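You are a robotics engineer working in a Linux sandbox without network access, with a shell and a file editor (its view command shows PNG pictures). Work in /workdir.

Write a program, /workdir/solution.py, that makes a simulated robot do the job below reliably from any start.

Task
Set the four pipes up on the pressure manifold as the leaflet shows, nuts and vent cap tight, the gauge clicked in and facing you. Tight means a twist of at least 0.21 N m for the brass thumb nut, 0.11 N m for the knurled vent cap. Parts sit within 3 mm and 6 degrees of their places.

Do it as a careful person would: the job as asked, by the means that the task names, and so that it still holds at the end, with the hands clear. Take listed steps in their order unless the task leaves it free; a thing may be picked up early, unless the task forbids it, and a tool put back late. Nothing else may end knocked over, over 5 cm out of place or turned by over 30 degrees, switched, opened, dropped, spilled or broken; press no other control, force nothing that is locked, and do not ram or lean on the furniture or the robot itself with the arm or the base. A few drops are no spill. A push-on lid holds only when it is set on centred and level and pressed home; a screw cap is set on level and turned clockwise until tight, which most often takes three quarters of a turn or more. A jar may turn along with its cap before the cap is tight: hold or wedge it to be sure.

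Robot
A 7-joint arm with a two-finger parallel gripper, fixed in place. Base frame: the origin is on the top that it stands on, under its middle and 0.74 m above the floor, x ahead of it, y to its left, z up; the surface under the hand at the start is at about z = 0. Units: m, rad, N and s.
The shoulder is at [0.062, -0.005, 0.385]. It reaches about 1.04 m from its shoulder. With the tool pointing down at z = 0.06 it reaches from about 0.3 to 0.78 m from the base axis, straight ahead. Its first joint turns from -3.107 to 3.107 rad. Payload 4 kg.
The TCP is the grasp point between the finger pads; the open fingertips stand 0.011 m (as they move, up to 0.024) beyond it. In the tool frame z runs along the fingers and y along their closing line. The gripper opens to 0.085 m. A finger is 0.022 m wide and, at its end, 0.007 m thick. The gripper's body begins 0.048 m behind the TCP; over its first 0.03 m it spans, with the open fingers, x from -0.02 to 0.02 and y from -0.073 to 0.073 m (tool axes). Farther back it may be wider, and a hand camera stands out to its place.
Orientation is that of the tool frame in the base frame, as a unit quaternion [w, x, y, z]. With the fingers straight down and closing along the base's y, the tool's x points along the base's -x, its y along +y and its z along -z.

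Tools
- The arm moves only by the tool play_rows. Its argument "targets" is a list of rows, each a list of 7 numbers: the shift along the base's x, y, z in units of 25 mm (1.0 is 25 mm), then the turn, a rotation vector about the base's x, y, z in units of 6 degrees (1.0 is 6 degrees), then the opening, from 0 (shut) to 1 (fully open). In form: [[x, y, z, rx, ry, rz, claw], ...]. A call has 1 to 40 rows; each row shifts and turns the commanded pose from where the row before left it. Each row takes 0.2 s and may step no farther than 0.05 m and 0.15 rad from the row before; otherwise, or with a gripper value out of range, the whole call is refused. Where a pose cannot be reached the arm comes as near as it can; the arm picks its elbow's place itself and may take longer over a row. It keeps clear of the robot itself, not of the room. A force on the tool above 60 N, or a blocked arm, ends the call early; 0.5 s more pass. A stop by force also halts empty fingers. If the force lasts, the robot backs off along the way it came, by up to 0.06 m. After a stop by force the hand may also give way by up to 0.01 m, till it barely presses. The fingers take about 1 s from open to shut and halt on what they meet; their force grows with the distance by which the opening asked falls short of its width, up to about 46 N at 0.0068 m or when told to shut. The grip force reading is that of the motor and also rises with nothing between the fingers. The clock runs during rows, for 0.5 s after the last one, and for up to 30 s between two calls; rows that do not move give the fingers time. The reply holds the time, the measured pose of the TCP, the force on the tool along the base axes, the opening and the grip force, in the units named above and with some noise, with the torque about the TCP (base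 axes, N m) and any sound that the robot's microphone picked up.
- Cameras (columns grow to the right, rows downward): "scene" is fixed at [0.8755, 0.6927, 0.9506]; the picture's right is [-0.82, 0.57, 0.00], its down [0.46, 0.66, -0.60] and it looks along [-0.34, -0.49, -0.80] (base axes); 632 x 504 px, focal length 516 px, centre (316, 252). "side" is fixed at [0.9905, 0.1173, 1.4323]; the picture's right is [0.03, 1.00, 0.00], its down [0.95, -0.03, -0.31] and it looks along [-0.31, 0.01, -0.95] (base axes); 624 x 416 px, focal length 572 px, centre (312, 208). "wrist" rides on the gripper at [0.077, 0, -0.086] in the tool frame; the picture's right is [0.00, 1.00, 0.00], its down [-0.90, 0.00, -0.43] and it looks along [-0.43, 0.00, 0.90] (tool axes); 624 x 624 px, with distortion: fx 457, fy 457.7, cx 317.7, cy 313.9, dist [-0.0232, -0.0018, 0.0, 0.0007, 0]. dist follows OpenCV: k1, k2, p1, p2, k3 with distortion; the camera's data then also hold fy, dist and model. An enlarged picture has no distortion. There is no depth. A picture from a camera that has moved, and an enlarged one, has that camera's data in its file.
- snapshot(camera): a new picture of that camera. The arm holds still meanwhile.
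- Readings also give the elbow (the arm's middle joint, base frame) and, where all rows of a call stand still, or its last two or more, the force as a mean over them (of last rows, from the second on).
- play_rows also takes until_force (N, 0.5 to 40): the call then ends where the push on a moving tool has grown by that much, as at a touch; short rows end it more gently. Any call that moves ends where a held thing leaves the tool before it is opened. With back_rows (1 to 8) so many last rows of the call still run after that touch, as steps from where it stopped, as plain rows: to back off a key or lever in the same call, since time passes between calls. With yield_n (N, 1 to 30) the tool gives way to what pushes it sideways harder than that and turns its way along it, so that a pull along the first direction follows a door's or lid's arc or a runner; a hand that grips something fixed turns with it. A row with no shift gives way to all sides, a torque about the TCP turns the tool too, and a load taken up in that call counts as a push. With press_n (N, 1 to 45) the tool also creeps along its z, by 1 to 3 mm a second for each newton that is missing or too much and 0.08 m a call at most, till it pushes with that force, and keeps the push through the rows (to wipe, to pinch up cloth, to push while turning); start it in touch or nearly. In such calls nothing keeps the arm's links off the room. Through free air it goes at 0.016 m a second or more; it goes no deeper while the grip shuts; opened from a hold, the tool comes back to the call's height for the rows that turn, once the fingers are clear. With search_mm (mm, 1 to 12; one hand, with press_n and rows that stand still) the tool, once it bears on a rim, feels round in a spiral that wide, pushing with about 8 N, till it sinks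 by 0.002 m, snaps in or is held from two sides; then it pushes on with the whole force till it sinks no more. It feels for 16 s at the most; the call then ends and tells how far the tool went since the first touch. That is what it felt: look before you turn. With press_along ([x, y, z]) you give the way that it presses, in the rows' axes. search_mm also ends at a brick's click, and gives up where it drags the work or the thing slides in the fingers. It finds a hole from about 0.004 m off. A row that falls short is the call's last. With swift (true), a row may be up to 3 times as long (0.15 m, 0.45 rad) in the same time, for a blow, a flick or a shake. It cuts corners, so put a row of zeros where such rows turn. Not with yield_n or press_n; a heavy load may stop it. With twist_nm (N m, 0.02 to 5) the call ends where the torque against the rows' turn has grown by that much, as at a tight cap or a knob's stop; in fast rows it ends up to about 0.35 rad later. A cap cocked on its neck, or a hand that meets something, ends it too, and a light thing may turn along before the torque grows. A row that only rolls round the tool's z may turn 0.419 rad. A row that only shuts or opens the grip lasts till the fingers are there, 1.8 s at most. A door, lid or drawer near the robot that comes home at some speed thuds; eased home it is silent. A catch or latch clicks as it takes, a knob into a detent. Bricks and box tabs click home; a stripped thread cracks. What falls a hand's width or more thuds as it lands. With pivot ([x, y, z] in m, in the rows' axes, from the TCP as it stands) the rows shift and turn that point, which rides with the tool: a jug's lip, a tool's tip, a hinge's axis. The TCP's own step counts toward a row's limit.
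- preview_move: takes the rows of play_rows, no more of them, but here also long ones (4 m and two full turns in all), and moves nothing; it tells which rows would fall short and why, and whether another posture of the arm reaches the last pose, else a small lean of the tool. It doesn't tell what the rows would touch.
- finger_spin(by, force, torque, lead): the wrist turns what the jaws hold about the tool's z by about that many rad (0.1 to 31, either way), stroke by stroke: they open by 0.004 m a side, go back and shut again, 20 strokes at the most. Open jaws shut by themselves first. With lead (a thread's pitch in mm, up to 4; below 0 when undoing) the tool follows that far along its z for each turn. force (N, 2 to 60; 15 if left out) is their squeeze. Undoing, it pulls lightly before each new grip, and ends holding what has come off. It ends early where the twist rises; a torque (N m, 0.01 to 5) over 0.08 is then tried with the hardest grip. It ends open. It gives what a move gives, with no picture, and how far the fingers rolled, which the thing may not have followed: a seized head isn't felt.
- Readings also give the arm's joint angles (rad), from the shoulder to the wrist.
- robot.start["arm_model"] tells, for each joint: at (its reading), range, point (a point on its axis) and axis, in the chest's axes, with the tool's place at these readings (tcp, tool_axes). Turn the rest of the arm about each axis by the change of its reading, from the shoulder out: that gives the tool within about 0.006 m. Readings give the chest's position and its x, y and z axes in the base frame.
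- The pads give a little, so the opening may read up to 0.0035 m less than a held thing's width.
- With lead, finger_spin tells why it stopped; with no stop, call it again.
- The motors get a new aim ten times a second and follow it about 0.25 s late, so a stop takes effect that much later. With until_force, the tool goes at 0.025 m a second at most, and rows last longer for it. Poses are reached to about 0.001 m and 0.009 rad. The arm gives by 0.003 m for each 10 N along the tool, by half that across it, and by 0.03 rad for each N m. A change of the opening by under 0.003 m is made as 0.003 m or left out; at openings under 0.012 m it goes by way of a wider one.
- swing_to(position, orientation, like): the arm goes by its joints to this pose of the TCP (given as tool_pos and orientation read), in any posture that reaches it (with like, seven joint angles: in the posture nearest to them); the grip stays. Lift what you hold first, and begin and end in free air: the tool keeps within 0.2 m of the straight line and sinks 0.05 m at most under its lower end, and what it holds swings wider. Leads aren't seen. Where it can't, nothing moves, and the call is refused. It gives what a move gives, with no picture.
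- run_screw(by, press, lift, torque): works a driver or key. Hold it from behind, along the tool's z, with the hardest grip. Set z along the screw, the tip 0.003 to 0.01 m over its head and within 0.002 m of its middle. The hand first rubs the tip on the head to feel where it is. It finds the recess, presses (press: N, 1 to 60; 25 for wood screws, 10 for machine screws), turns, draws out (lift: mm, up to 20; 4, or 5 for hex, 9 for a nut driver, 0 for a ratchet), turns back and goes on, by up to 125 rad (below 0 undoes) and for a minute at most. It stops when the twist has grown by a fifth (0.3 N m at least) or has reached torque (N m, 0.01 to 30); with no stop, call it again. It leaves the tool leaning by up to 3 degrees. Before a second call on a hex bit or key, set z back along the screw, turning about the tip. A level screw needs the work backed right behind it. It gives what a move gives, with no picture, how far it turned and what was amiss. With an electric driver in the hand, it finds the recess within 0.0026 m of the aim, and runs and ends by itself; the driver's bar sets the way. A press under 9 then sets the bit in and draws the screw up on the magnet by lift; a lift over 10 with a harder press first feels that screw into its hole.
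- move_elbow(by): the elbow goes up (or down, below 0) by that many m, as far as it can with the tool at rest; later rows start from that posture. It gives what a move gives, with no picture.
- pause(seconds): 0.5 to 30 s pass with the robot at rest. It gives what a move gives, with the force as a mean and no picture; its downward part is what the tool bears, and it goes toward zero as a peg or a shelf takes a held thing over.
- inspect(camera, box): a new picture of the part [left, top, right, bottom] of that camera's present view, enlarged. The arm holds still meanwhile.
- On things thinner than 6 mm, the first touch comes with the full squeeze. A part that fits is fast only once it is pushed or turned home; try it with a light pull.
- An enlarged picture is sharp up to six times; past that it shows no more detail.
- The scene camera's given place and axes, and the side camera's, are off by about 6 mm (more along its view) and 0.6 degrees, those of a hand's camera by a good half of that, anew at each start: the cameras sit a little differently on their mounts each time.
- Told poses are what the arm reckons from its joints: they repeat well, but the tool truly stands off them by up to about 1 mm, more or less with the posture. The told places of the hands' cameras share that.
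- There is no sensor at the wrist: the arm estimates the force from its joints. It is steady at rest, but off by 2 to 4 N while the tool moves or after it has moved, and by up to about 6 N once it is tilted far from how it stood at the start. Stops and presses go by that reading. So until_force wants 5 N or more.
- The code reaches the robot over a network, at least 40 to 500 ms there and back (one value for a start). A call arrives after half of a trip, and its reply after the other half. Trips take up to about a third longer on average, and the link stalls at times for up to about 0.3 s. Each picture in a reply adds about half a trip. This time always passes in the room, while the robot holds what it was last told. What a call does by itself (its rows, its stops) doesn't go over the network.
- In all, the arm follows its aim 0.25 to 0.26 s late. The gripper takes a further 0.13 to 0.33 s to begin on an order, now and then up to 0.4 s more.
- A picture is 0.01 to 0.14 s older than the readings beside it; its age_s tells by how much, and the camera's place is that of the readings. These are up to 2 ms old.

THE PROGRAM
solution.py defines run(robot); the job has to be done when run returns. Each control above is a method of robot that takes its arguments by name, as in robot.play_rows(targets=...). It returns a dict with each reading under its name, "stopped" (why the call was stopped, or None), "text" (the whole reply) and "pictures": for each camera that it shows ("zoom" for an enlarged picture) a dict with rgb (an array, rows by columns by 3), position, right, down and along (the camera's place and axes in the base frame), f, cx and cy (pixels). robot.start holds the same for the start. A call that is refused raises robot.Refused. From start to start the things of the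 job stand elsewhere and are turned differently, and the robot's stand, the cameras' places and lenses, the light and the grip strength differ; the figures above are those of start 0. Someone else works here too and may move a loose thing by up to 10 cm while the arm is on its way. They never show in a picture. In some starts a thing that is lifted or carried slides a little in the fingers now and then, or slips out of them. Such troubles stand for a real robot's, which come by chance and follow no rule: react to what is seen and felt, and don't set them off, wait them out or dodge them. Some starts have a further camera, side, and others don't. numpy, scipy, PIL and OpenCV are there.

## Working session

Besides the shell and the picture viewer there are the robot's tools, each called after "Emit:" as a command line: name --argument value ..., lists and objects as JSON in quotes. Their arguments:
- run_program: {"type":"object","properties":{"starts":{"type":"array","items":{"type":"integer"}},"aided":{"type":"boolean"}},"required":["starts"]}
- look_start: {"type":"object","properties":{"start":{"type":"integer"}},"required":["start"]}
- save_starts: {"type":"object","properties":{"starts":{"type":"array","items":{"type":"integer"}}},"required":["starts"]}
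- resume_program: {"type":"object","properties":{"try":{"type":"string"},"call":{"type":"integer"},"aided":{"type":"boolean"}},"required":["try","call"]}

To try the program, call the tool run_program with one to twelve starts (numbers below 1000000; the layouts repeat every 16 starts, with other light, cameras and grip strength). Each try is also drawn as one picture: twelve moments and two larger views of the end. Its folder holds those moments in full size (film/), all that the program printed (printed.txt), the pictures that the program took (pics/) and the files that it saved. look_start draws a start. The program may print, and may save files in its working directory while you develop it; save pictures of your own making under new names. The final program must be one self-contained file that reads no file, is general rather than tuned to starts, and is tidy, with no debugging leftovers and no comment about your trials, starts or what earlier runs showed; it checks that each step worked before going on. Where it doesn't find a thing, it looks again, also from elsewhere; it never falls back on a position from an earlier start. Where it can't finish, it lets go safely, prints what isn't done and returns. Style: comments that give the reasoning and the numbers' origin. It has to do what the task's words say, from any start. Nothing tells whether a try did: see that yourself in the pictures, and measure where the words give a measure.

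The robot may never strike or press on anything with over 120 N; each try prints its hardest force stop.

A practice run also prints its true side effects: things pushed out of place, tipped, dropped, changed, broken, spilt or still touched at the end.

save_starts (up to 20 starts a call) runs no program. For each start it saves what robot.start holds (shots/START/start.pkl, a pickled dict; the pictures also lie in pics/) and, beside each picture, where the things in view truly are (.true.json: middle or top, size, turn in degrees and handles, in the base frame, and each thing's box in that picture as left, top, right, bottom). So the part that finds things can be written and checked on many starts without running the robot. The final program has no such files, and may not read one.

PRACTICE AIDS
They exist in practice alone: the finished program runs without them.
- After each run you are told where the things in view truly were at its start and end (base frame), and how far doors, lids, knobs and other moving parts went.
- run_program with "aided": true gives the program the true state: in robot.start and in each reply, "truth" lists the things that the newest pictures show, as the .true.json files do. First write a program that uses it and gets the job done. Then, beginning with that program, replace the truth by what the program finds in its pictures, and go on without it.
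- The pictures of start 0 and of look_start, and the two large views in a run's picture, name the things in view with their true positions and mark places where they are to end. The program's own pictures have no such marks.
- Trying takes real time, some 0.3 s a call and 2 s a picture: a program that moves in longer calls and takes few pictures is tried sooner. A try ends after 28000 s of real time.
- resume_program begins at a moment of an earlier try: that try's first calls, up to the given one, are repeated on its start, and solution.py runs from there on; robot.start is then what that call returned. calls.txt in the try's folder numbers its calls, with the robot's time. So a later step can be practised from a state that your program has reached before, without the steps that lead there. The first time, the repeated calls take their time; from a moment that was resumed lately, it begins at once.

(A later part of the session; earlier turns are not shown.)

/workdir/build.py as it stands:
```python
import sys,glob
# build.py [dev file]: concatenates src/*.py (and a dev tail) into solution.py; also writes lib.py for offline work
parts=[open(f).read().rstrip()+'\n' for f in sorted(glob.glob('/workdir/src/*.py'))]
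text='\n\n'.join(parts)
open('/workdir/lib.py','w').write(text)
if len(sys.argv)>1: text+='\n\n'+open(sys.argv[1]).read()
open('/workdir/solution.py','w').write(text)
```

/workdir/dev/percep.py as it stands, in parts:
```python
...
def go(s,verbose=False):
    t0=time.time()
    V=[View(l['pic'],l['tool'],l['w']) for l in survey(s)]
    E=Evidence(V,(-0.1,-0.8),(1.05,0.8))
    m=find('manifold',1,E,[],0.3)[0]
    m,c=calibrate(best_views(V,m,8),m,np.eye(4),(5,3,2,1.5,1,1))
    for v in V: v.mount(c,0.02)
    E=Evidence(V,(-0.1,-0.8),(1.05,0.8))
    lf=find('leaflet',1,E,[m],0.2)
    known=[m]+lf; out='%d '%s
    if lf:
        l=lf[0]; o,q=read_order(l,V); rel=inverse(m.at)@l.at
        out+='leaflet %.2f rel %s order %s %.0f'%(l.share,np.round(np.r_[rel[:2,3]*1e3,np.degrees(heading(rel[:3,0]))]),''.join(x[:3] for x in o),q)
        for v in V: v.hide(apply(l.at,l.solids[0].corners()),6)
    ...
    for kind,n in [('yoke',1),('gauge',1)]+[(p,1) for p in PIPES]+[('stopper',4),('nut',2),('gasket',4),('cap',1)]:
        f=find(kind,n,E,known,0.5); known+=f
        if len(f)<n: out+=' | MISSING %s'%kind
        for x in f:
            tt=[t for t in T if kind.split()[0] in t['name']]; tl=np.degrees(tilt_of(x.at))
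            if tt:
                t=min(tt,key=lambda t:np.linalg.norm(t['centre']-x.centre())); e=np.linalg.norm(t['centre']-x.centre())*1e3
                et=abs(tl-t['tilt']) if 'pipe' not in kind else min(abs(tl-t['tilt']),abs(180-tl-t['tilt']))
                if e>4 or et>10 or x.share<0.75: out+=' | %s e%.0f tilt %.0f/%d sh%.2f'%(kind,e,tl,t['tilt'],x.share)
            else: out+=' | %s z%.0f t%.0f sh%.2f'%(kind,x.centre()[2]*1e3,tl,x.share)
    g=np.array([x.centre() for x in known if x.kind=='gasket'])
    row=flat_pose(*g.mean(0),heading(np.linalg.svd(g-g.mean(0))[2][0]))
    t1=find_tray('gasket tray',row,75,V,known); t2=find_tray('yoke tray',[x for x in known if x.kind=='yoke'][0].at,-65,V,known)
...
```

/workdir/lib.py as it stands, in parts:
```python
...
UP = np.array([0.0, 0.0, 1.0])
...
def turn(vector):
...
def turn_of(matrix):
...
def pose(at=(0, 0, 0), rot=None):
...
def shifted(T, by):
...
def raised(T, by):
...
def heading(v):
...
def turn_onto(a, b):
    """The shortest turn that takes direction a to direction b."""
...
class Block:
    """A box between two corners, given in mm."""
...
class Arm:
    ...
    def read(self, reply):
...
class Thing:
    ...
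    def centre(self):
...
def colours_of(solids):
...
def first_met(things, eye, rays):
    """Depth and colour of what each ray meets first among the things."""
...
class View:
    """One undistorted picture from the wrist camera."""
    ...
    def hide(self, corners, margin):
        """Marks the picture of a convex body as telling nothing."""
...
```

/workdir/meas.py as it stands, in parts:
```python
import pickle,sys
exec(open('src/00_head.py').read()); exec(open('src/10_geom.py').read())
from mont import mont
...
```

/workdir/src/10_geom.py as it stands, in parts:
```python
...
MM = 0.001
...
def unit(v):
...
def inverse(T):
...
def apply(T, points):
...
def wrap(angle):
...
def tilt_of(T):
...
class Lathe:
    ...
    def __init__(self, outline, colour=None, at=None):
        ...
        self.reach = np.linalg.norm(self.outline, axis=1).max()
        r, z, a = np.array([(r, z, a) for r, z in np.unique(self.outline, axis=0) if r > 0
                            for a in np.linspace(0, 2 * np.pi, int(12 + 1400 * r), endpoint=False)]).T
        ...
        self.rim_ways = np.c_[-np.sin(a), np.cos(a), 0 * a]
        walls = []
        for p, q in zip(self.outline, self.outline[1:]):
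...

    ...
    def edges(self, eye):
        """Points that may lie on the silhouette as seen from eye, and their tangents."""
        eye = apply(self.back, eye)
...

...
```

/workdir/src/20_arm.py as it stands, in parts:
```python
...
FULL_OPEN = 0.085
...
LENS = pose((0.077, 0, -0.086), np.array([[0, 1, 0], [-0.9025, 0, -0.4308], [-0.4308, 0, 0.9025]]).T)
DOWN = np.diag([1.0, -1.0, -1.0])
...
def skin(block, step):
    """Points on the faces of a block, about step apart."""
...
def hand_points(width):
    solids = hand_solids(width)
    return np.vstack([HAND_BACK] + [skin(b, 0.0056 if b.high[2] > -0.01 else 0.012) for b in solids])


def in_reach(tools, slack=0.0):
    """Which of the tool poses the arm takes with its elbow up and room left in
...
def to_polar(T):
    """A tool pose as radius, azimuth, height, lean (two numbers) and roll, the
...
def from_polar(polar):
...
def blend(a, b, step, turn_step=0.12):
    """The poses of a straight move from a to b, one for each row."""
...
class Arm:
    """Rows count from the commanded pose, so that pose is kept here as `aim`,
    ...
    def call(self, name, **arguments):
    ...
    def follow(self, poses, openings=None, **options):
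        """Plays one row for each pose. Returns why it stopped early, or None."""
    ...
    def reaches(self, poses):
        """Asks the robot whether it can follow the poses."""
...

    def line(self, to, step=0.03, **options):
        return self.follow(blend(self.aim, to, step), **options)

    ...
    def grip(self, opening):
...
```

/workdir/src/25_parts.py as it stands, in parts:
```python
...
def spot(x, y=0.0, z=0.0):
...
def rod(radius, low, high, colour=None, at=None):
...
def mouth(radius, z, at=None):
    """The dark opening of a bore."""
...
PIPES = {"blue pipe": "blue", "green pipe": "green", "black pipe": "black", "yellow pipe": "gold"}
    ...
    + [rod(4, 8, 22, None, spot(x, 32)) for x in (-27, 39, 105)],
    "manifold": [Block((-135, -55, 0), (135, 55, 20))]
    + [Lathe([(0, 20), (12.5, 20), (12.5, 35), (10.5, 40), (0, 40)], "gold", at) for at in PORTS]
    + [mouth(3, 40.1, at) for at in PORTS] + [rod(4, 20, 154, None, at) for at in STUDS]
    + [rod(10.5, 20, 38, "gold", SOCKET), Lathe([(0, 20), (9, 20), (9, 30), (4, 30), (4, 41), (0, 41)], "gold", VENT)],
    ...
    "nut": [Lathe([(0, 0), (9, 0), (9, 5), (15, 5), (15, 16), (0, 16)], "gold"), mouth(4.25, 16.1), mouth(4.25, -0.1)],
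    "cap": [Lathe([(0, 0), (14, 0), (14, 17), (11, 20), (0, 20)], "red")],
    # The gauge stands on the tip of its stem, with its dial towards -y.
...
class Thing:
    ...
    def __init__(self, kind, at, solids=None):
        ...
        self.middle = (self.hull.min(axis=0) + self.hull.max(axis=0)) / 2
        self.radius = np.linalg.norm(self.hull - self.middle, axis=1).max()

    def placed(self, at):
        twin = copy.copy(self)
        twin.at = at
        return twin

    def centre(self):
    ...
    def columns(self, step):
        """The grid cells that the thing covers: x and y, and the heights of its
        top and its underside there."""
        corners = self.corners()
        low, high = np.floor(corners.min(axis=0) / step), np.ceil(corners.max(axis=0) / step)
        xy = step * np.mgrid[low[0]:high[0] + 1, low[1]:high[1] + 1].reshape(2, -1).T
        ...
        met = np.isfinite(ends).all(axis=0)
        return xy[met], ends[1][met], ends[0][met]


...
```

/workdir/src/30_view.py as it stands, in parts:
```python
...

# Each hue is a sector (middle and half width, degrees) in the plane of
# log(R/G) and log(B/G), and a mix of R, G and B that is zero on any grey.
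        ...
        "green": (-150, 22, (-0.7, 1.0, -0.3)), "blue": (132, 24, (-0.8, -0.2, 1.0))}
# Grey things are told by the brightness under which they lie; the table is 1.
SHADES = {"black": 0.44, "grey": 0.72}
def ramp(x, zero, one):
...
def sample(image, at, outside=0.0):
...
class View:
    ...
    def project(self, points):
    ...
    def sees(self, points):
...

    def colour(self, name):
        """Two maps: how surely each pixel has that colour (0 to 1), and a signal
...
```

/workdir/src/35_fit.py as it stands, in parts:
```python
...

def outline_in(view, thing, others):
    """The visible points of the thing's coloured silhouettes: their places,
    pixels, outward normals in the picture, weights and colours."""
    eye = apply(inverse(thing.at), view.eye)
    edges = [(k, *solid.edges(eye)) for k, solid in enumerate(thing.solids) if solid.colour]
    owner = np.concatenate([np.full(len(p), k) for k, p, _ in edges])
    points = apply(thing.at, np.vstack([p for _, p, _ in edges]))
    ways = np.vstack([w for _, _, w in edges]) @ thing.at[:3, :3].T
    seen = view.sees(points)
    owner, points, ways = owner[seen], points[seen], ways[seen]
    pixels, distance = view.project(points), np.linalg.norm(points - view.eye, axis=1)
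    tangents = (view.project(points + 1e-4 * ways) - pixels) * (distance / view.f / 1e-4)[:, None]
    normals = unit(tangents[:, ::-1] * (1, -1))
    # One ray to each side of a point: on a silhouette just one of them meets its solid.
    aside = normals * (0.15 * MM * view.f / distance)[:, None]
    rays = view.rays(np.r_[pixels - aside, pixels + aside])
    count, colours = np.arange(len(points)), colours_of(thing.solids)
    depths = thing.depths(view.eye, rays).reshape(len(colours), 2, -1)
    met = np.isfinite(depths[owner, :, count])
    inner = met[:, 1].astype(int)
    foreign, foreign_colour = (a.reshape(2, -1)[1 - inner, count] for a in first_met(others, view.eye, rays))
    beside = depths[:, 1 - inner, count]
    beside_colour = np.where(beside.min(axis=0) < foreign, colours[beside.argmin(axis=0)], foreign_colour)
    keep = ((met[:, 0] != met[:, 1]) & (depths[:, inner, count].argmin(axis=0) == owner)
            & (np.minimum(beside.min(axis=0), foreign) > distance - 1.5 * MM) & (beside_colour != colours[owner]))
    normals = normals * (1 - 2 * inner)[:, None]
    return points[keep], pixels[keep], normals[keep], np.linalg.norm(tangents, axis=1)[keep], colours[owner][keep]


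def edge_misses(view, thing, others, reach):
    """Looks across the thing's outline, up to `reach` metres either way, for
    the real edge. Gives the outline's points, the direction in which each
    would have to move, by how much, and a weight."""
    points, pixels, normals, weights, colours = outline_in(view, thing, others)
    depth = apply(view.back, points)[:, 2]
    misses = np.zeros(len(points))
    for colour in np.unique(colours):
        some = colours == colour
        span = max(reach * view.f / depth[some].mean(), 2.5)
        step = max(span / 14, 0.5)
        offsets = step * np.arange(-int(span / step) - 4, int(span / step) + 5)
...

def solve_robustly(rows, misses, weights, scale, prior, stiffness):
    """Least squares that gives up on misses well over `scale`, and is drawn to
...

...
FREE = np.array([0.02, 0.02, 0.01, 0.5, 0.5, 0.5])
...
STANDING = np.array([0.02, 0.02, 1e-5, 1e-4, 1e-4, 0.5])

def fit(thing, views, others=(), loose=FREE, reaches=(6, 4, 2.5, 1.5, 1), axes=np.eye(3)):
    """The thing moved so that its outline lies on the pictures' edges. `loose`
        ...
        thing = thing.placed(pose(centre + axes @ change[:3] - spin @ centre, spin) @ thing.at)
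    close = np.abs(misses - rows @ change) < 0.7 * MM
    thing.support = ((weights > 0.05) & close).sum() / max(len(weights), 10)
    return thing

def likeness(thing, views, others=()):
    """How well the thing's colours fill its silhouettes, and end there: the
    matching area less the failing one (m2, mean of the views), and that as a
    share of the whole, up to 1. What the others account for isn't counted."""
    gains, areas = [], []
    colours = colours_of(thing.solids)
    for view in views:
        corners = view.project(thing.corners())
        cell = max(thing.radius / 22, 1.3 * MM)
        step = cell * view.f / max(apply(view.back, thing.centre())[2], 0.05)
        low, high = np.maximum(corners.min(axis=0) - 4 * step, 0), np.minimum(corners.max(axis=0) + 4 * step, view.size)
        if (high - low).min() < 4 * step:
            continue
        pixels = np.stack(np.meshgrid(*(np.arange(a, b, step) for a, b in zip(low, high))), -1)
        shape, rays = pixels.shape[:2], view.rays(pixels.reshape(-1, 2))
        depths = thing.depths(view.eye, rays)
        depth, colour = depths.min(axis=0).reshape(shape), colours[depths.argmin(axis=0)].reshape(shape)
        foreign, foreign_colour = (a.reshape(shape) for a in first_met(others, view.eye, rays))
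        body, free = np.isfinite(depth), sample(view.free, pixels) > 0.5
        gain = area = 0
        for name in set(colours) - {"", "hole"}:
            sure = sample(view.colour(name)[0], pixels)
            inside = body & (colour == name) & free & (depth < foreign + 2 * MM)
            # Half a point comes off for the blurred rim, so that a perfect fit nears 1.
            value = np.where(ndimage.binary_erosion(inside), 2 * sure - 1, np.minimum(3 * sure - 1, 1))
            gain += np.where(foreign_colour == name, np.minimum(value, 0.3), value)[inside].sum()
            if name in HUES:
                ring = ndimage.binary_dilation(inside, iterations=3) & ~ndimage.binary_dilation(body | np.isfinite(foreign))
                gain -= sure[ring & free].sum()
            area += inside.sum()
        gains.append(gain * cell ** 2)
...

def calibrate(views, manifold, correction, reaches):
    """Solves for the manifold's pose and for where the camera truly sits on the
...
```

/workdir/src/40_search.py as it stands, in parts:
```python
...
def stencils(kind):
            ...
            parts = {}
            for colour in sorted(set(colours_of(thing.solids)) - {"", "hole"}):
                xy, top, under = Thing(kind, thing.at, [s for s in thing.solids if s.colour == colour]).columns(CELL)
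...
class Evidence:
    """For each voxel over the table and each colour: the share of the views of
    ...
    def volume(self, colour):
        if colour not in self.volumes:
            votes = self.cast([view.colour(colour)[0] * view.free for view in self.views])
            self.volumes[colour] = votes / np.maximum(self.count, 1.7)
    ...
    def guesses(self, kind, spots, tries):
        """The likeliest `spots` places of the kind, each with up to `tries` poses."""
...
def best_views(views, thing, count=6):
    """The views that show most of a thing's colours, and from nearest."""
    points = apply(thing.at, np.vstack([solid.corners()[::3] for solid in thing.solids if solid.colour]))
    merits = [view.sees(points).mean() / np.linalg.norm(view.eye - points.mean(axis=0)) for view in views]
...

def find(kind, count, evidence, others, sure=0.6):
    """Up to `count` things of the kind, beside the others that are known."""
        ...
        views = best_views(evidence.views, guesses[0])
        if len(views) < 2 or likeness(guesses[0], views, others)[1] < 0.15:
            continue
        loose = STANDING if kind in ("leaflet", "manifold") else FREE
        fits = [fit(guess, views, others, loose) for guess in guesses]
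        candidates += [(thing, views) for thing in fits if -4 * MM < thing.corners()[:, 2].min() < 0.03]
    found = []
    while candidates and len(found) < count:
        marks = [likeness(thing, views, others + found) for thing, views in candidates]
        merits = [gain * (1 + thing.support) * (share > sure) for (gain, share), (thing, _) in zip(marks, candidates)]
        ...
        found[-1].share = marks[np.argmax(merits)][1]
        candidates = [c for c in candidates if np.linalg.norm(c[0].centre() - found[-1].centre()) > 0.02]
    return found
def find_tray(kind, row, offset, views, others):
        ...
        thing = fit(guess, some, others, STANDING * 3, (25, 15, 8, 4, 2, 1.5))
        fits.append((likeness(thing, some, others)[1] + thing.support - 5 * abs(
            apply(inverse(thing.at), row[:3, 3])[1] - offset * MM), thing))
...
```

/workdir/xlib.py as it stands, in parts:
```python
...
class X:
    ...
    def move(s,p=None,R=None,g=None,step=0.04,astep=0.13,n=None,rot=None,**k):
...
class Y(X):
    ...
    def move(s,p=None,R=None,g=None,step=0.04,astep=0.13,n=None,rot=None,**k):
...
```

View /workdir/dbg/a.png

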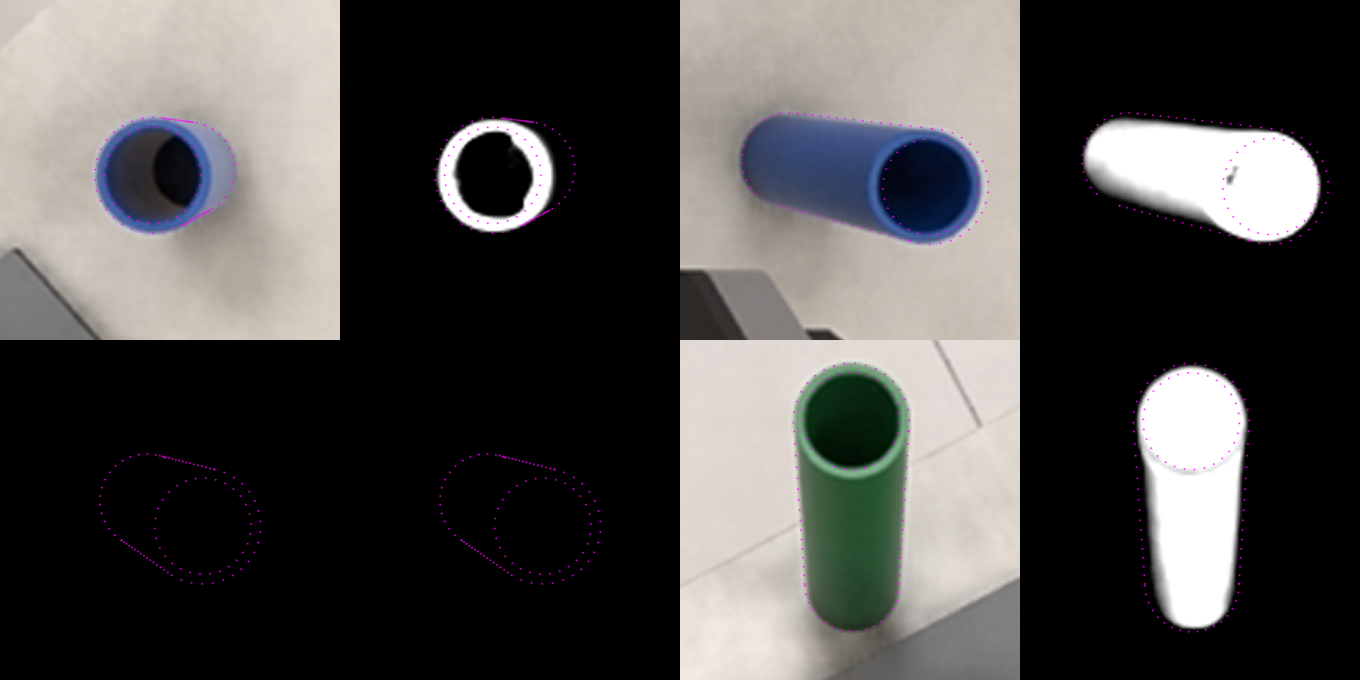

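```bash
cd /workdir && python3 - <<'E'
p='src/10_geom.py'; s=open(p).read()
a=s.index("        r, z, a = np.array([(r, z, a)"); b=s.index("        walls = []")
s=s[:a]+'''        sides = unit(np.diff(self.outline, axis=0))
        sharp = (sides * np.roll(sides, 1, axis=0)).sum(axis=1) < 0.8
        rims = self.outline[:-1][sharp] if len(sides) > 1 else self.outline[1:]
        r, z, a = np.array([(r, z, a) for r, z in rims if r > 0
                            for a in np.linspace(0, 2 * np.pi, int(12 + 1400 * r), endpoint=False)]).T
        self.rim_points = np.c_[r * np.cos(a), r * np.sin(a), z]
        self.rim_ways = np.c_[-np.sin(a), np.cos(a), 0 * a]
'''+s[b:]
s=s.replace('Points that may lie on the silhouette as seen from eye, and their tangents.','Points that may lie on an edge as seen from eye, and their tangents.')
open(p,'w').write(s)
p='src/30_view.py'; s=open(p).read()
a=s.index("# Each hue is"); b=s.index("# Grey things")
s=s[:a]+'''# Each hue is a sector in the plane of log(R/G) and log(B/G): its middle and
# half width (degrees), and how far from grey it begins. The pipes' walls
# mirror the table and go pale, hence the low figures for green and blue.
HUES = {"gold": (-80, 15, 0.2), "red": (-10, 24, 0.2), "green": (-150, 22, 0.09), "blue": (132, 24, 0.13)}
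'''+s[b:]
a=s.index("    def colour(self, name):")
s=s[:a]+'''    @functools.cached_property
    def light(self):
        """The picture with its grain smoothed and the table's colour as 1."""
        return cv2.GaussianBlur(self.rgb.astype(np.float32) / self.white, (0, 0), 0.6)

    def colour(self, name):
        """How surely each pixel has that colour, from 0 to 1."""
        if name not in self.maps:
            a, b = np.moveaxis(np.log((self.light[..., ::2] + 0.06) / (self.light[..., 1:2] + 0.06)), -1, 0)
            if name in HUES:
                middle, half, least = HUES[name]
                off = np.abs(wrap(np.arctan2(b, a) - np.radians(middle)))
                sure = ramp(np.hypot(a, b), least, 2 * least) * ramp(off, *np.radians([half + 8, half]))
            else:
                sure = ramp(self.light.mean(axis=2), SHADES[name] + 0.05, SHADES[name] - 0.05) * ramp(np.hypot(a, b), 0.3, 0.2)
            self.maps[name] = sure.astype(np.float32)
        return self.maps[name]
'''
open(p,'w').write(s)
p='src/35_fit.py'; s=open(p).read()
a=s.index("def outline_in"); b=s.index("def solve_robustly")
s=s[:a]+'''def outline_in(view, thing, others):
    """The visible points on the edges of the thing's coloured solids: their
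    places, pixels, normals in the picture and weights. Last comes, for points
    of the silhouette, the colour that ends there; their normals point outward."""
    eye = apply(inverse(thing.at), view.eye)
    edges = [(k, *solid.edges(eye)) for k, solid in enumerate(thing.solids) if solid.colour]
    owner = np.concatenate([np.full(len(p), k) for k, p, _ in edges])
    points = apply(thing.at, np.vstack([p for _, p, _ in edges]))
    ways = np.vstack([w for _, _, w in edges]) @ thing.at[:3, :3].T
    seen = view.sees(points)
    owner, points, ways = owner[seen], points[seen], ways[seen]
    pixels, distance = view.project(points), np.linalg.norm(points - view.eye, axis=1)
    tangents = (view.project(points + 1e-4 * ways) - pixels) * (distance / view.f / 1e-4)[:, None]
    normals = unit(tangents[:, ::-1] * (1, -1))
    # One ray to each side of a point tells whether it is hidden, and what lies beside it.
    aside = normals * (0.15 * MM * view.f / distance)[:, None]
    rays = view.rays(np.r_[pixels - aside, pixels + aside])
    depth, colour = (a.reshape(2, -1) for a in first_met([thing, *others], view.eye, rays))
    own = colours_of(thing.solids)[owner]
    inside = (colour == own) & (depth < distance + 8 * MM)
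    keep = (depth.max(axis=0) > distance - MM) & inside.any(axis=0)
    normals = normals * np.where(inside[0], 1, -1)[:, None]
    ending = np.where((colour[0] != colour[1]) & (colour != "hole").all(axis=0), own, "")
    return points[keep], pixels[keep], normals[keep], np.linalg.norm(tangents, axis=1)[keep], ending[keep]


def edge_misses(view, thing, others, reach):
    """Looks across the thing's edges, up to `reach` metres either way, for the
    real ones. From afar only the end of a colour is unmistakable; within 2 mm
    any step in the picture serves, and is sharper. Gives the edges' points, the
    direction in which each would have to move, by how much, and a weight."""
    points, pixels, normals, weights, ending = outline_in(view, thing, others)
    depth = apply(view.back, points)[:, 2]
    span = max(reach * view.f / np.linalg.norm(thing.centre() - view.eye), 1.5)
    step = max(span / 12, 0.5)
    offsets = step * np.arange(-int(1.3 * span / step) - 3, int(1.3 * span / step) + 4)
    at = pixels[:, None] + normals[:, None] * offsets[:, None]
    slope = np.zeros(at.shape[:2])
    if reach > 2 * MM:
        for colour in set(ending) - {""}:
            sure = sample(view.colour(colour), at[ending == colour])
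            slope[ending == colour] = -0.3 * ndimage.gaussian_filter1d(sure, 1.5, order=1, mode="nearest")
    else:
        light = np.array([sample(view.light[..., k], at) for k in range(3)])
        slope = np.sqrt((ndimage.gaussian_filter1d(light, 1.0, order=1, mode="nearest") ** 2).mean(axis=0))
    peak = (slope[:, 1:-1] >= slope[:, :-2]) & (slope[:, 1:-1] > slope[:, 2:]) & (slope[:, 1:-1] > 0)
    merit = peak * np.sqrt(np.abs(slope[:, 1:-1])) * np.exp(-0.5 * (offsets[1:-1] / span) ** 2)
    best = merit.argmax(axis=1) + 1
    a, b, c = (slope[np.arange(len(best)), best + k] for k in (-1, 0, 1))
    misses = offsets[best] + step * np.clip(0.5 * (c - a) / np.maximum(2 * b - a - c, 1e-6), -1, 1)
    clear = sample(view.free, at[:, ::3]).min(axis=1, initial=1) > 0.5
    weights = weights * clear * peak.any(axis=1) * ramp(b, 0.006, 0.035)
    slant = (normals * (pixels - view.centre)).sum(axis=1) / view.f
    ways = np.c_[normals, -slant] @ view.camera[:3, :3].T
    return points, ways, misses * depth / view.f, weights


'''+s[b:]
s=s.replace("reaches=(6, 4, 2.5, 1.5, 1)","reaches=(6, 4, 2.5, 1.8, 1.2, 1)")
s=s.replace('''    close = np.abs(misses - rows @ change) < 0.7 * MM
    thing.support = ((weights > 0.05) & close).sum() / max(len(weights), 10)''','''    close = np.exp(-0.5 * ((misses - rows @ change) / (0.5 * MM)) ** 2)
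    thing.support = (np.minimum(4 * weights, 1) * close).sum() / max(len(weights), 10)''')
a=s.index("def likeness"); b=s.index("def calibrate")
s=s[:a]+'''def likeness(thing, views, others=()):
    """How well the thing's colours fill its silhouettes and end there, up to 1.
    What the others account for already counts little."""
    gain = area = 0
    colours = colours_of(thing.solids)
    cell = max(thing.radius / 30, 1.3 * MM)
    for view in views:
        corners = view.project(thing.corners())
        step = cell * view.f / max(apply(view.back, thing.centre())[2], 0.05)
        low, high = np.maximum(corners.min(axis=0) - 4 * step, 0), np.minimum(corners.max(axis=0) + 4 * step, view.size)
        if (high - low).min() < 4 * step:
            continue
        pixels = np.stack(np.meshgrid(*(np.arange(a, b, step) for a, b in zip(low, high))), -1)
        rays = view.rays(pixels.reshape(-1, 2))
        depth, colour, foreign, foreign_colour = (a.reshape(pixels.shape[:2]) for some in ([thing], others)
                                                  for a in first_met(some, view.eye, rays))
        body, free = np.isfinite(depth), sample(view.free, pixels) > 0.5
        # Faces seen at a graze mirror their surroundings, and rims are blurred.
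        facing = np.maximum(cell / np.hypot(cell, np.hypot(*np.gradient(np.minimum(depth, 9)))), 0.2)
        for name in set(colours) - {"", "hole"}:
            sure = sample(view.colour(name), pixels)
            inside = (colour == name) & free & (depth < foreign + 2 * MM)
            ring = ndimage.binary_dilation(inside, iterations=3) & ~ndimage.binary_dilation(body | np.isfinite(foreign))
            gain += (np.minimum(2 * sure - 1, np.where(foreign_colour == name, 0.3, 1)) * facing)[inside].sum()
            gain -= sure[ring & free].sum() * (0.7 if name in HUES else 0.3)
            area += facing[inside].sum()
    return gain / area if area * cell ** 2 > 1e-4 else 0.0


'''+s[b:]
open(p,'w').write(s)
p='src/40_search.py'; s=open(p).read()
s=s.replace("view.colour(colour)[0]","view.colour(colour)").replace("likeness(guesses[0], views, others)[1] < 0.15","likeness(guesses[0], views, others) < 0.1").replace("likeness(thing, some, others)[1]","likeness(thing, some, others)")
a=s.index("        marks = [likeness"); b=s.index("        candidates = [c for")
s=s[:a]+'''        for thing, views in candidates:
            thing.share = likeness(thing, views, others + found)
        best = max((thing for thing, _ in candidates), key=merit)
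        if best.share < sure:
            break
        found.append(best)
'''+s[b:]
s=s.replace('''def find(kind''','''def merit(thing):
    """Of two fits that are about as good, the upright one is the likelier."""
    return thing.share + 1.5 * thing.support + 0.08 * (tilt_of(thing.at) < 0.2)


def find(kind''')
open(p,'w').write(s)
E
python3 build.py dev/survey0.py && export OMP_NUM_THREADS=1 OPENBLAS_NUM_THREADS=1 && sed -i "s/(5,3,2,1.5,1,1)/(5,3,2,1.5,1,1,1)/; s/x.share<0.75/x.share<0.7/; s/e>4 or/e>6 or/" dev/percep.py && (python3 dev/percep.py 0 1 2 3 4 5 6 7 > /tmp/o1 2>&1 & python3 dev/percep.py 8 9 10 11 12 13 14 15 > /tmp/o2 2>&1; wait; cat /tmp/o1 /tmp/o2)
```

```text
0 leaflet 0.59 rel [ 38. 193.   2.] order blugreblayel 7 | gauge z17 t90 sh0.94 | MISSING green pipe | MISSING gasket | cap z17 t1 sh0.99 | trays 0.68 0.55 [12. 75. 21.] 31s
1 leaflet 0.54 rel [ 58. 180.   3.] order blugreblayel 7 | gauge z9 t91 sh0.76 | nut e4 tilt 13/0 sh0.94 | MISSING gasket | cap z17 t1 sh0.98 | trays 0.74 0.50 [36. 75. 21.] 25s
2 leaflet 0.40 rel [-41. 174.  -4.] order blugreblayel 10 | gauge z14 t84 sh0.95 | MISSING blue pipe | stopper e3 tilt 52/0 sh0.90 | cap z17 t1 sh0.99 | trays 0.42 0.59 [ 1. 73. 21.] 23s
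3 leaflet 0.68 rel [-31. 197.   6.] order blugreblayel 13 | gauge z12 t83 sh0.95 | cap z15 t175 sh0.99 | trays 0.57 0.62 [ 0. 74. 21.] 23s
4 leaflet 0.46 rel [-26. 194.   4.] order blugreblayel 14 | gauge z13 t89 sh0.93 | stopper e3 tilt 10/139 sh0.82 | nut e2 tilt 10/0 sh0.91 | cap z18 t3 sh0.98 | trays 0.48 0.44 [ 0. 75. 21.] 22s
5 leaflet 0.62 rel [-85. 192.   5.] order blugreblayel 7 | gauge z18 t91 sh0.91 | cap z18 t1 sh0.99 | trays 0.59 0.65 [ 1. 75. 21.] 23s
6  | yoke e61 tilt 1/0 sh0.92 | gauge z16 t99 sh0.96 | stopper e6 tilt 152/0 sh0.91 | cap z15 t177 sh0.98 | trays 0.54 0.44 [ 0. 75. 21.] 20s
7 leaflet 0.71 rel [ -9. 164.   2.] order blugreblayel 1 | gauge z10 t90 sh0.96 | MISSING green pipe | nut e4 tilt 11/0 sh0.92 | MISSING gasket | cap z14 t179 sh0.98 | trays 0.70 0.49 [36. 75. 21.] 20s
8  | gauge z17 t90 sh0.94 | MISSING green pipe | MISSING gasket | cap z18 t2 sh0.98 | trays 0.63 0.50 [12. 75. 21.] 29s
9 leaflet 0.69 rel [ 49. 185.  -5.] order blugreblayel 0 | gauge z9 t91 sh0.92 | nut e3 tilt 15/0 sh0.93 | cap z17 t2 sh0.98 | trays 0.48 0.52 [ 1. 75. 21.] 24s
10 leaflet 0.58 rel [  4. 187.  -4.] order blugreblayel 0 | gauge z12 t85 sh0.96 | MISSING gasket | cap z14 t179 sh0.98 | trays 0.66 0.48 [35. 75. 20.] 24s
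11 leaflet 0.53 rel [-24. 174.  -0.] order blugreblayel 5 | gauge z13 t80 sh0.92 | cap z14 t177 sh0.98 | trays 0.58 0.55 [ 0. 75. 21.] 25s
12 leaflet 0.42 rel [  6. 189.  -5.] order blugreblayel 7 | gauge z18 t90 sh0.95 | nut e4 tilt 14/0 sh0.84 | cap z19 t1 sh0.98 | trays 0.68 0.56 [ 0. 75. 21.] 23s
13 leaflet 0.58 rel [ 28. 176.  -2.] order blugreblayel 14 | gauge z17 t90 sh0.95 | MISSING blue pipe | cap z17 t2 sh0.98 | trays 0.71 0.54 [ 0. 75. 21.] 22s
14 leaflet 0.50 rel [ -65. -243. -171.] order blugreblayel 13 | yoke e17 tilt 1/0 sh0.85 | gauge z10 t80 sh0.85 | cap z17 t1 sh0.99 | trays 0.59 0.52 [ 0. 75. 21.] 21s
15 leaflet 0.65 rel [  8. 187.  -1.] order blugreblayel 7 | gauge z18 t90 sh0.95 | MISSING gasket | cap z18 t2 sh0.98 | trays 0.59 0.50 [12. 75. 21.] 22s
```

```bash
cd /workdir && python3 - <<'E'
p='src/25_parts.py'; s=open(p).read()
s=s.replace('"manifold": [Block((-135, -55, 0), (135, 55, 20))]','"manifold": [Block((-135, -55, 0), (135, 55, 20), "steel")]').replace("rod(4, 20, 154, None, at)",'rod(4, 20, 154, "steel", at)')
s=s.replace('(11, 20), (0, 20)], "red")],','(11, 20), (0, 20)], "red"), mouth(4.5, -0.1)],')
s=s.replace('''        self.radius = np.linalg.norm(self.hull - self.middle, axis=1).max()
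''','''        self.radius = np.linalg.norm(self.hull - self.middle, axis=1).max()
        # Bores and bare steel have edges, but no colour to be found by.
        self.colours = sorted(set(colours_of(self.solids)) - {"", "hole", "steel"})
        self.grids = {}
''').replace("        twin.at = at\n","        twin.at, twin.grids = at, {}\n")
s=s.replace('''        corners = self.corners()
        low, high = np.floor''','''        if step in self.grids:
            return self.grids[step]
        corners = self.corners()
        low, high = np.floor''').replace('''        return xy[met], ends[1][met], ends[0][met]''','''        self.grids[step] = xy[met], ends[1][met], ends[0][met]
        return self.grids[step]''')
open(p,'w').write(s)
p='src/35_fit.py'; s=open(p).read()
s=s.replace('for colour in set(ending) - {""}:','for colour in thing.colours:').replace('for name in set(colours) - {"", "hole"}:','for name in thing.colours:').replace("    colours = colours_of(thing.solids)\n    cell =","    cell =")
open(p,'w').write(s)
p='src/40_search.py'; s=open(p).read()
s=s.replace('sorted(set(colours_of(thing.solids)) - {"", "hole"})','thing.colours').replace("for solid in thing.solids if solid.colour]))","for solid in thing.solids if solid.colour in thing.colours]))")
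s=s.replace('''        loose = STANDING if kind in ("leaflet", "manifold") else FREE
        fits = [fit(guess, views, others, loose) for guess in guesses]
''','''        if kind == "yoke":
            # Its long sides hardly tell where along them it lies.
            guesses = [guess.placed(guess.at @ spot(x)) for guess in guesses[:1] for x in range(-40, 41, 10)]
        fits = [fit(guess, views, others, freedom(kind)) for guess in guesses]
''').replace('''def merit(thing):''','''def freedom(kind):
    return STANDING if kind in ("leaflet", "manifold", "gasket tray", "yoke tray") else FREE


def merit(thing):''')
open(p,'w').write(s)
p='src/20_arm.py'; s=open(p).read()
s=s.replace("[skin(b, 0.0056 if b.high[2] > -0.01 else 0.012) for b in solids]","[skin(b, 0.0045 if b.high[2] > -0.01 else 0.008) for b in solids]")
s=s.replace('''    def line(self, to''','''    def polar(self):
        """The aim in polar form, with a roll of near half a turn on the side where joint 7 stands."""
        polar = to_polar(self.aim)
        if abs(polar[5]) > 2 and polar[5] * self.joints[6] < 0:
            polar[5] += 2 * np.pi * np.sign(self.joints[6])
        return polar

    def line(self, to''')
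open(p,'w').write(s)
E
cat > src/45_room.py <<'E'
# ---------------------------------------------------------------------------
# Room for the hand
# ---------------------------------------------------------------------------

class Terrain:
    """A height map of the things round a place, widened by several margins.
    The hand always comes and goes straight up and down, so a pose that is over
    the map has a free way too. Things in `near` count without any margin."""

    MARGINS = np.array([20, 12, 8, 6, 4, 3, 2, 1, 0]) * MM

    def __init__(self, things, centre, near=(), half=0.28, step=MM):
        self.step, self.size = step, int(2 * half / step)
        self.low = np.round((np.array(centre[:2]) - half) / step) * step
        self.heights, close = self.map_of(things, centre, half), self.map_of(near, centre, half)
        self.maps = []
        for margin in self.MARGINS:
            disc = cv2.getStructuringElement(cv2.MORPH_ELLIPSE, (2 * int(round(margin / step)) + 1,) * 2)
            self.maps.append(np.maximum(cv2.dilate(self.heights, disc) + margin / 5, close).ravel())

    def map_of(self, things, centre, half):
        heights = np.zeros(self.size ** 2, np.float32)
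        for thing in things:
            if np.abs(thing.centre() - centre)[:2].max() < half + thing.radius:
                xy, top, _ = thing.columns(self.step)
                np.maximum.at(heights, self.cells(xy), top)
        heights = heights.reshape(self.size, self.size)
        heights[[0, -1]] = heights[:, [0, -1]] = 0
        return heights

    def cells(self, points):
        cells = np.clip(np.round((points[..., :2] - self.low) / self.step).astype(int), 0, self.size - 1)
        return cells[..., 0] * self.size + cells[..., 1]

    def room(self, tools, points):
        """The widest margin that the points keep at each tool pose; below 0 where they touch."""
        room = np.full(len(tools), self.MARGINS[0])
        for first in range(0, len(tools), 200):
            some = tools[first:first + 200]
            world = points @ some[:, :3, :3].transpose(0, 2, 1) + some[:, None, :3, 3]
            which, cells, z = first + np.repeat(np.arange(len(some)), len(points)), self.cells(world).ravel(), world[..., 2].ravel()
            for heights, less in zip(self.maps, np.r_[self.MARGINS[1:], -MM]):
                under = z < heights[cells]
                which, cells, z = which[under], cells[under], z[under]
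                room[which] = less
        return room

    def shortfall(self, tool, points, floor):
        """How far the tool has to rise for the points to pass well over everything, and over `floor`."""
        world = apply(tool, points)
        return (np.maximum(self.maps[0][self.cells(world)] + 0.02, floor) - world[:, 2]).max()
E
cat > src/50_bench.py <<'E'
# ---------------------------------------------------------------------------
# The bench: what is where, and getting about over it
# ---------------------------------------------------------------------------

PARTS = [("yoke", 1), ("gauge", 1), *((pipe, 1) for pipe in PIPES), ("stopper", 4), ("nut", 2), ("gasket", 4), ("cap", 1)]
# The leaflet, the tallest thing, ends at 0.27 m.
SURVEY_HEIGHT = 0.36
# A pipe on a tray ends at 0.1 m; passing over that clears one that was moved unseen, too.
TRAVEL_FLOOR = 0.12


class Trouble(Exception):
    """A step went wrong in a way that calls for a fresh look."""


class Bench:
    def __init__(self, robot):
        self.arm = Arm(robot)
        self.things = []
        self.held = None  # a Thing, posed in the tool's frame
        self.correction = np.eye(4)

    def one(self, kind):
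        return next(thing for thing in self.things if thing.kind == kind)

    def without(self, *some):
        return [thing for thing in self.things if thing not in some]

    # -- Moving ---------------------------------------------------------------

    def route(self, to, floor=TRAVEL_FLOOR):
        """Rows that swing the hand round to a pose, rising over what is in the way."""
        a, b = self.arm.polar(), to_polar(to)
        stride = 0.025 if self.held else 0.04
        way = np.linalg.norm([b[0] - a[0], (b[1] - a[1]) * max(a[0], b[0]), b[2] - a[2]])
        turning = abs(b[1] - a[1] + b[5] - a[5]) + np.linalg.norm(b[3:5] - a[3:5])
        shares = np.linspace(0, 1, int(max(way / stride, turning / 0.125)) + 2)
        path = [from_polar(a + (b - a) * share) for share in shares]
        terrain = Terrain(self.things, np.zeros(3), half=1.1, step=4 * MM)
        points = hand_points(round(self.arm.opening, 3))
        points = np.r_[points, self.held.corners()] if self.held else points
        rises = np.array([terrain.shortfall(tool, points, floor) for tool in path])
        # The arm cuts corners by about a row, so each rise holds for the next rows too.
        rises = np.maximum(ndimage.maximum_filter1d(rises, 3), 0)
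        rises = (rises - 0.7 * stride * np.abs(np.subtract.outer(*[np.arange(len(path))] * 2))).max(axis=1)
        corners = [self.arm.aim] + [raised(tool, rise) for tool, rise in zip(path, rises)] + [to]
        rows = []
        for k, (start, end) in enumerate(zip(corners, corners[1:])):
            leg = blend(start, end, 0.049, 0.14) if 0 < k < len(path) else blend(start, end, stride)
            rows += leg + [end] * (k in (0, len(path) - 1) and len(leg) > 1)
        return rows

    def travel(self, to, floor=TRAVEL_FLOOR):
        rows = self.route(to, floor)
        if not self.arm.reaches(rows):
            self.arm.call("move_elbow", by=0.3)
            if not self.arm.reaches(rows):
                raise Trouble("the arm doesn't reach")
        stopped = self.arm.follow(rows + [to])
        if stopped:
            raise Trouble(f"stopped on the way: {stopped}")

    # -- Looking --------------------------------------------------------------

    def snap(self, point=None, radius=0.0, wide=None):
        """The whole picture, or with a point, the part round it enlarged."""
        box = [0, 0, 624, 624]
        if point is not None:
            half = np.clip(radius * wide.f / np.linalg.norm(point - wide.eye), 52, 312)
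            middle = np.clip(wide.project(point), half, 624 - half)
            box = [int(v) for v in (*middle - half, *middle - half)] + np.array([0, 0, 2 * int(half), 2 * int(half)])
        picture = self.arm.call("inspect", camera="wrist", box=[int(v) for v in box])["pictures"]["zoom"]
        view = View(picture, self.arm.tool, self.arm.width, wide and wide.white)
        self.mount([view])
        return view

    def mount(self, views):
        for view in views:
            view.mount(self.correction, 0.014 if self.things else 0.03)
            for leaflet in (thing for thing in self.things if thing.kind == "leaflet"):
                view.hide(apply(leaflet.at, leaflet.solids[0].corners()), 0.01 * view.f)

    def viewpoints(self, thing, count, distance):
        """Tool poses that show the thing unhidden and from well apart, for little travel."""
        centre, tools = thing.centre(), []
        for slant, azimuth, roll, far in itertools.product(
                (0.15, 0.45, 0.7), np.radians(np.arange(0, 360, 30)), np.radians(np.arange(-90, 91, 30)), (1, 1.25, 1.6)):
            along = turn(UP * azimuth) @ turn((0, slant, 0)) @ -UP
            camera = turn_onto(LENS[:3, 2] * (1, -1, -1), turn(-UP * (azimuth + roll)) @ along)
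            rot = turn(UP * (azimuth + roll)) @ camera @ DOWN
            tools.append(pose(centre - far * distance * along - rot @ LENS[:3, 3], rot))
        tools = np.array(tools)
        tools = tools[in_reach(tools)[0] & (tools[:, 2, 2] < -0.6)]
        terrain = Terrain(self.things, centre, half=0.4, step=4 * MM)
        tools = tools[[terrain.shortfall(tool, hand_points(FULL_OPEN)[::5], TRAVEL_FLOOR) <= 0 for tool in tools]]
        if not len(tools):
            raise Trouble(f"there is no way to look at the {thing.kind}")
        eyes = tools[:, :3, :3] @ LENS[:3, 3] + tools[:, :3, 3]
        ways, spans = unit(eyes - centre), np.linalg.norm(eyes - centre, axis=1)
        corners = thing.corners()[::len(thing.hull) // 8 + 1]
        tall = [other for other in self.without(thing) if other.corners()[:, 2].max() > centre[2] + 0.01]
        hidden = np.mean([np.isfinite(first_met(tall, corner, unit(eyes - corner))[0]) for corner in corners], axis=0)
        polars = np.array([to_polar(tool) for tool in tools])
        costs = 2 * hidden + 4 * spans + 0.4 * np.arccos(-tools[:, 2, 2]) + 0.5 * (ways[:, 2] > 0.95) + 0.05 * polars[:, 5] ** 2
        chosen, roll = [], self.arm.polar()[5]
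        for _ in range(count):
            apart = np.arccos(np.clip(ways @ ways[chosen].T, -1, 1)).min(axis=1, initial=0.7)
            chosen.append(np.argmin(costs + 0.1 * np.abs(polars[:, 5] - roll) - 3 * apart))
            roll = polars[chosen[-1], 5]
        return tools[chosen]

    def views_of(self, thing, count=2, distance=0.25, zoom=True):
        """Whole pictures of the thing's place, and enlarged ones."""
        wide, close = [], []
        for tool in self.viewpoints(thing, count, distance):
            self.travel(tool)
            wide.append(self.snap())
            if zoom:
                close.append(self.snap(thing.centre(), thing.radius + 0.02, wide[-1]))
        return wide, close

    def sweep(self, low, high):
        """Pictures straight down, from two arcs between two azimuths (degrees)."""
        stops = [(0.37, a) for a in np.arange(low, high + 1, 15)] + [(0.66, a) for a in np.arange(high, low - 1, -15)]
        if abs(self.arm.polar()[1] - np.radians(low)) > abs(self.arm.polar()[1] - np.radians(high)):
            stops = [(radius, low + high - a) for radius, a in stops]
        views = []
        for radius, azimuth in stops:
            # Leaning out by 0.445 rad sets the camera upright.
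            self.travel(from_polar([radius, np.radians(azimuth), SURVEY_HEIGHT, 0, -0.445, 0]), 0.3)
            views.append(self.snap())
        return views

    def evidence(self, views, centre=None, half=0.18):
        if centre is not None:
            return Evidence(views, centre[:2] - half, centre[:2] + half)
        eyes = np.array([view.eye[:2] for view in views])
        return Evidence(views, eyes.min(axis=0) - 0.3, eyes.max(axis=0) + 0.3)

    def survey(self):
        """Finds everything, and calibrates the camera on the manifold."""
        self.arm.line(raised(self.arm.aim, max(SURVEY_HEIGHT - self.arm.aim[2, 3], 0)))
        self.arm.grip(FULL_OPEN)
        self.arm.call("move_elbow", by=0.3)
        views = self.sweep(-90, 90)
        evidence = self.evidence(views)
        self.things = find("manifold", 1, evidence, [], 0.3)
        self.things += find("leaflet", 1, evidence, self.things, 0.2)
        manifold = self.one("manifold")
        near = []
        for roll, lean, height in ((-1.6, 0, 0.3), (-0.8, 0.2, 0.24), (0, -0.3, 0.22), (0.8, 0.2, 0.24), (1.6, 0, 0.3), (0, 0.1, 0.33)):
            tool = from_polar([*to_polar(manifold.at)[:2], height, 0, lean, roll])
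            camera = tool @ LENS
            aimed = camera[:3, 3] + camera[:3, 2] * (0.03 - camera[2, 3]) / camera[2, 2]
            tool = shifted(tool, (manifold.at[:3, 3] - aimed) * (1, 1, 0))
            terrain = Terrain(self.things, tool[:3, 3], half=0.4, step=4 * MM)
            self.travel(raised(tool, max(terrain.shortfall(tool, hand_points(FULL_OPEN), 0), 0)))
            near.append(self.snap())
        both = near + best_views(views, manifold, 5)
        fitted, self.correction = calibrate(both, manifold, np.eye(4), (6, 4, 3, 2, 1.5, 1, 1, 0.7))
        manifold.move(fitted.at)
        return views, near
E
python3 - <<'E'
p='/workdir/src/25_parts.py'; s=open(p).read()
s=s.replace('''    def placed(self, at):
        twin = copy.copy(self)
        twin.at, twin.grids = at, {}
        return twin
''','''    def move(self, at):
        self.at, self.grids = at, {}

    def placed(self, at):
        twin = copy.copy(self)
        twin.move(at)
        return twin
''')
open(p,'w').write(s)
E
cat > dev/survey1.py <<'E'
def run(robot):
    import pickle,time
    b=Bench(robot); log=[]
    snap=b.snap
    def snap2(*a,**k):
        v=snap(*a,**k); log.append(dict(pic=dict(position=v.told[:3,3],right=v.told[:3,0],down=v.told[:3,1],along=v.told[:3,2],f=v.f,cx=v.centre[0]+.5,cy=v.centre[1]+.5,rgb=v.rgb),tool=v.tool,w=v.width,white=v.white,tag=tag[0],q=b.arm.joints)); return v
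    b.snap=snap2; tag=['survey']
    try:
        views,near=b.survey()
        c=b.correction; print('corr',np.round(c[:3,3]*1e3,2),np.round(np.degrees(turn_of(c[:3,:3])),2),np.round(b.one('manifold').at[:3,3]*1e3,1),[t.kind for t in b.things])
        b.mount(views+near)
        E=b.evidence(views)
        for kind,n in PARTS:
            f=find(kind,n,E,b.things,0.5); b.things+=f
            print(kind,[(np.round(x.centre()*1e3).astype(int).tolist(),int(np.degrees(tilt_of(x.at))),float(round(x.share,2)),float(round(x.support,2))) for x in f])
        for k,t in sorted(enumerate(b.things),key=lambda kt:heading(kt[1].centre())):
            if t.kind in('leaflet','manifold'): continue
            tag[0]=k
            try: b.views_of(t)
            except Trouble as e: print(t.kind,e)
        print('clock',b.arm.reply['clock'])
    finally:
        pickle.dump(dict(log=log,things=[(t.kind,t.at) for t in b.things],corr=b.correction),open('log.pkl','wb'))
E
python3 build.py dev/survey1.py && python3 -c "import solution"
```

```text
(no output)
```

Emit:
run_program --starts '[4]' --aided true

```text
start 4: the program crashed; ended at 58 s after 72 calls; force stops 0; side effects: none; picture: runs/024_start4/film.png
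truly, at the start (base frame, m): pressure manifold middle [0.525, 0.227, 0.077], turned 87.0 degrees; flat gasket middle [0.605, -0.035, 0.022], turned 90.0 degrees; blue test pipe middle [0.358, -0.212, 0.053], turned 87.0 degrees; brass stopper middle [0.653, 0.18, 0.02], turned -59.0 degrees; flat gasket middle [0.535, -0.035, 0.022], turned 90.0 degrees; green test pipe middle [0.57, 0.042, 0.045], turned 158.0 degrees; brass stopper middle [0.516, -0.095, 0.028], turned -117.0 degrees; flat gasket middle [0.465, -0.035, 0.022], turned 90.0 degrees; black test pipe middle [0.56, -0.288, 0.045], turned -92.0 degrees; brass stopper middle [0.453, -0.158, 0.028], turned 109.0 degrees; flat gasket middle [0.395, -0.035, 0.022], turned 90.0 degrees; yellow test pipe middle [0.304, -0.23, 0.045], turned -174.0 degrees; brass stopper middle [0.41, -0.274, 0.016], turned -26.0 degrees; clamp yoke middle [0.5, 0.445, 0.025], turned 180.0 degrees; brass thumb nut middle [0.335, 0.534, 0.008], turned -131.0 degrees; brass thumb nut middle [0.54, 0.497, 0.016], turned -72.0 degrees
truly, at the end (base frame, m): pressure manifold middle [0.525, 0.227, 0.077], turned 87.0 degrees; flat gasket middle [0.605, -0.035, 0.022], turned 90.0 degrees; blue test pipe middle [0.358, -0.212, 0.053], turned 87.0 degrees; brass stopper middle [0.653, 0.18, 0.02], turned -59.0 degrees; flat gasket middle [0.535, -0.035, 0.022], turned 90.0 degrees; green test pipe middle [0.57, 0.042, 0.045], turned 158.0 degrees; brass stopper middle [0.516, -0.095, 0.028], turned -117.0 degrees; flat gasket middle [0.465, -0.035, 0.022], turned 90.0 degrees; black test pipe middle [0.56, -0.288, 0.045], turned -92.0 degrees; brass stopper middle [0.453, -0.158, 0.028], turned 109.0 degrees; flat gasket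 middle [0.395, -0.035, 0.022], turned 90.0 degrees; yellow test pipe middle [0.304, -0.23, 0.045], turned -174.0 degrees; brass stopper middle [0.41, -0.274, 0.016], turned -26.0 degrees; clamp yoke middle [0.5, 0.445, 0.025], turned 180.0 degrees; brass thumb nut middle [0.335, 0.534, 0.008], turned -131.0 degrees; brass thumb nut middle [0.54, 0.497, 0.016], turned -72.0 degrees
Traceback (most recent call last):
  File "solution.py", line 1114, in run
    views,near=b.survey()
               ~~~~~~~~^^
  File "solution.py", line 1086, in survey
    views = self.sweep(-90, 90)
  File "solution.py", line 1071, in sweep
    self.travel(from_polar([radius, np.radians(azimuth), SURVEY_HEIGHT, 0, -0.445, 0]), 0.3)
    ~~~~~~~~~~~^^^^^^^^^^^^^^^^^^^^^^^^^^^^^^^^^^^^^^^^^^^^^^^^^^^^^^^^^^^^^^^^^^^^^^^^^^^^^
  File "solution.py", line 999, in travel
    raise Trouble("the arm doesn't reach")
<run_path>.Trouble: the arm doesn't reach
```

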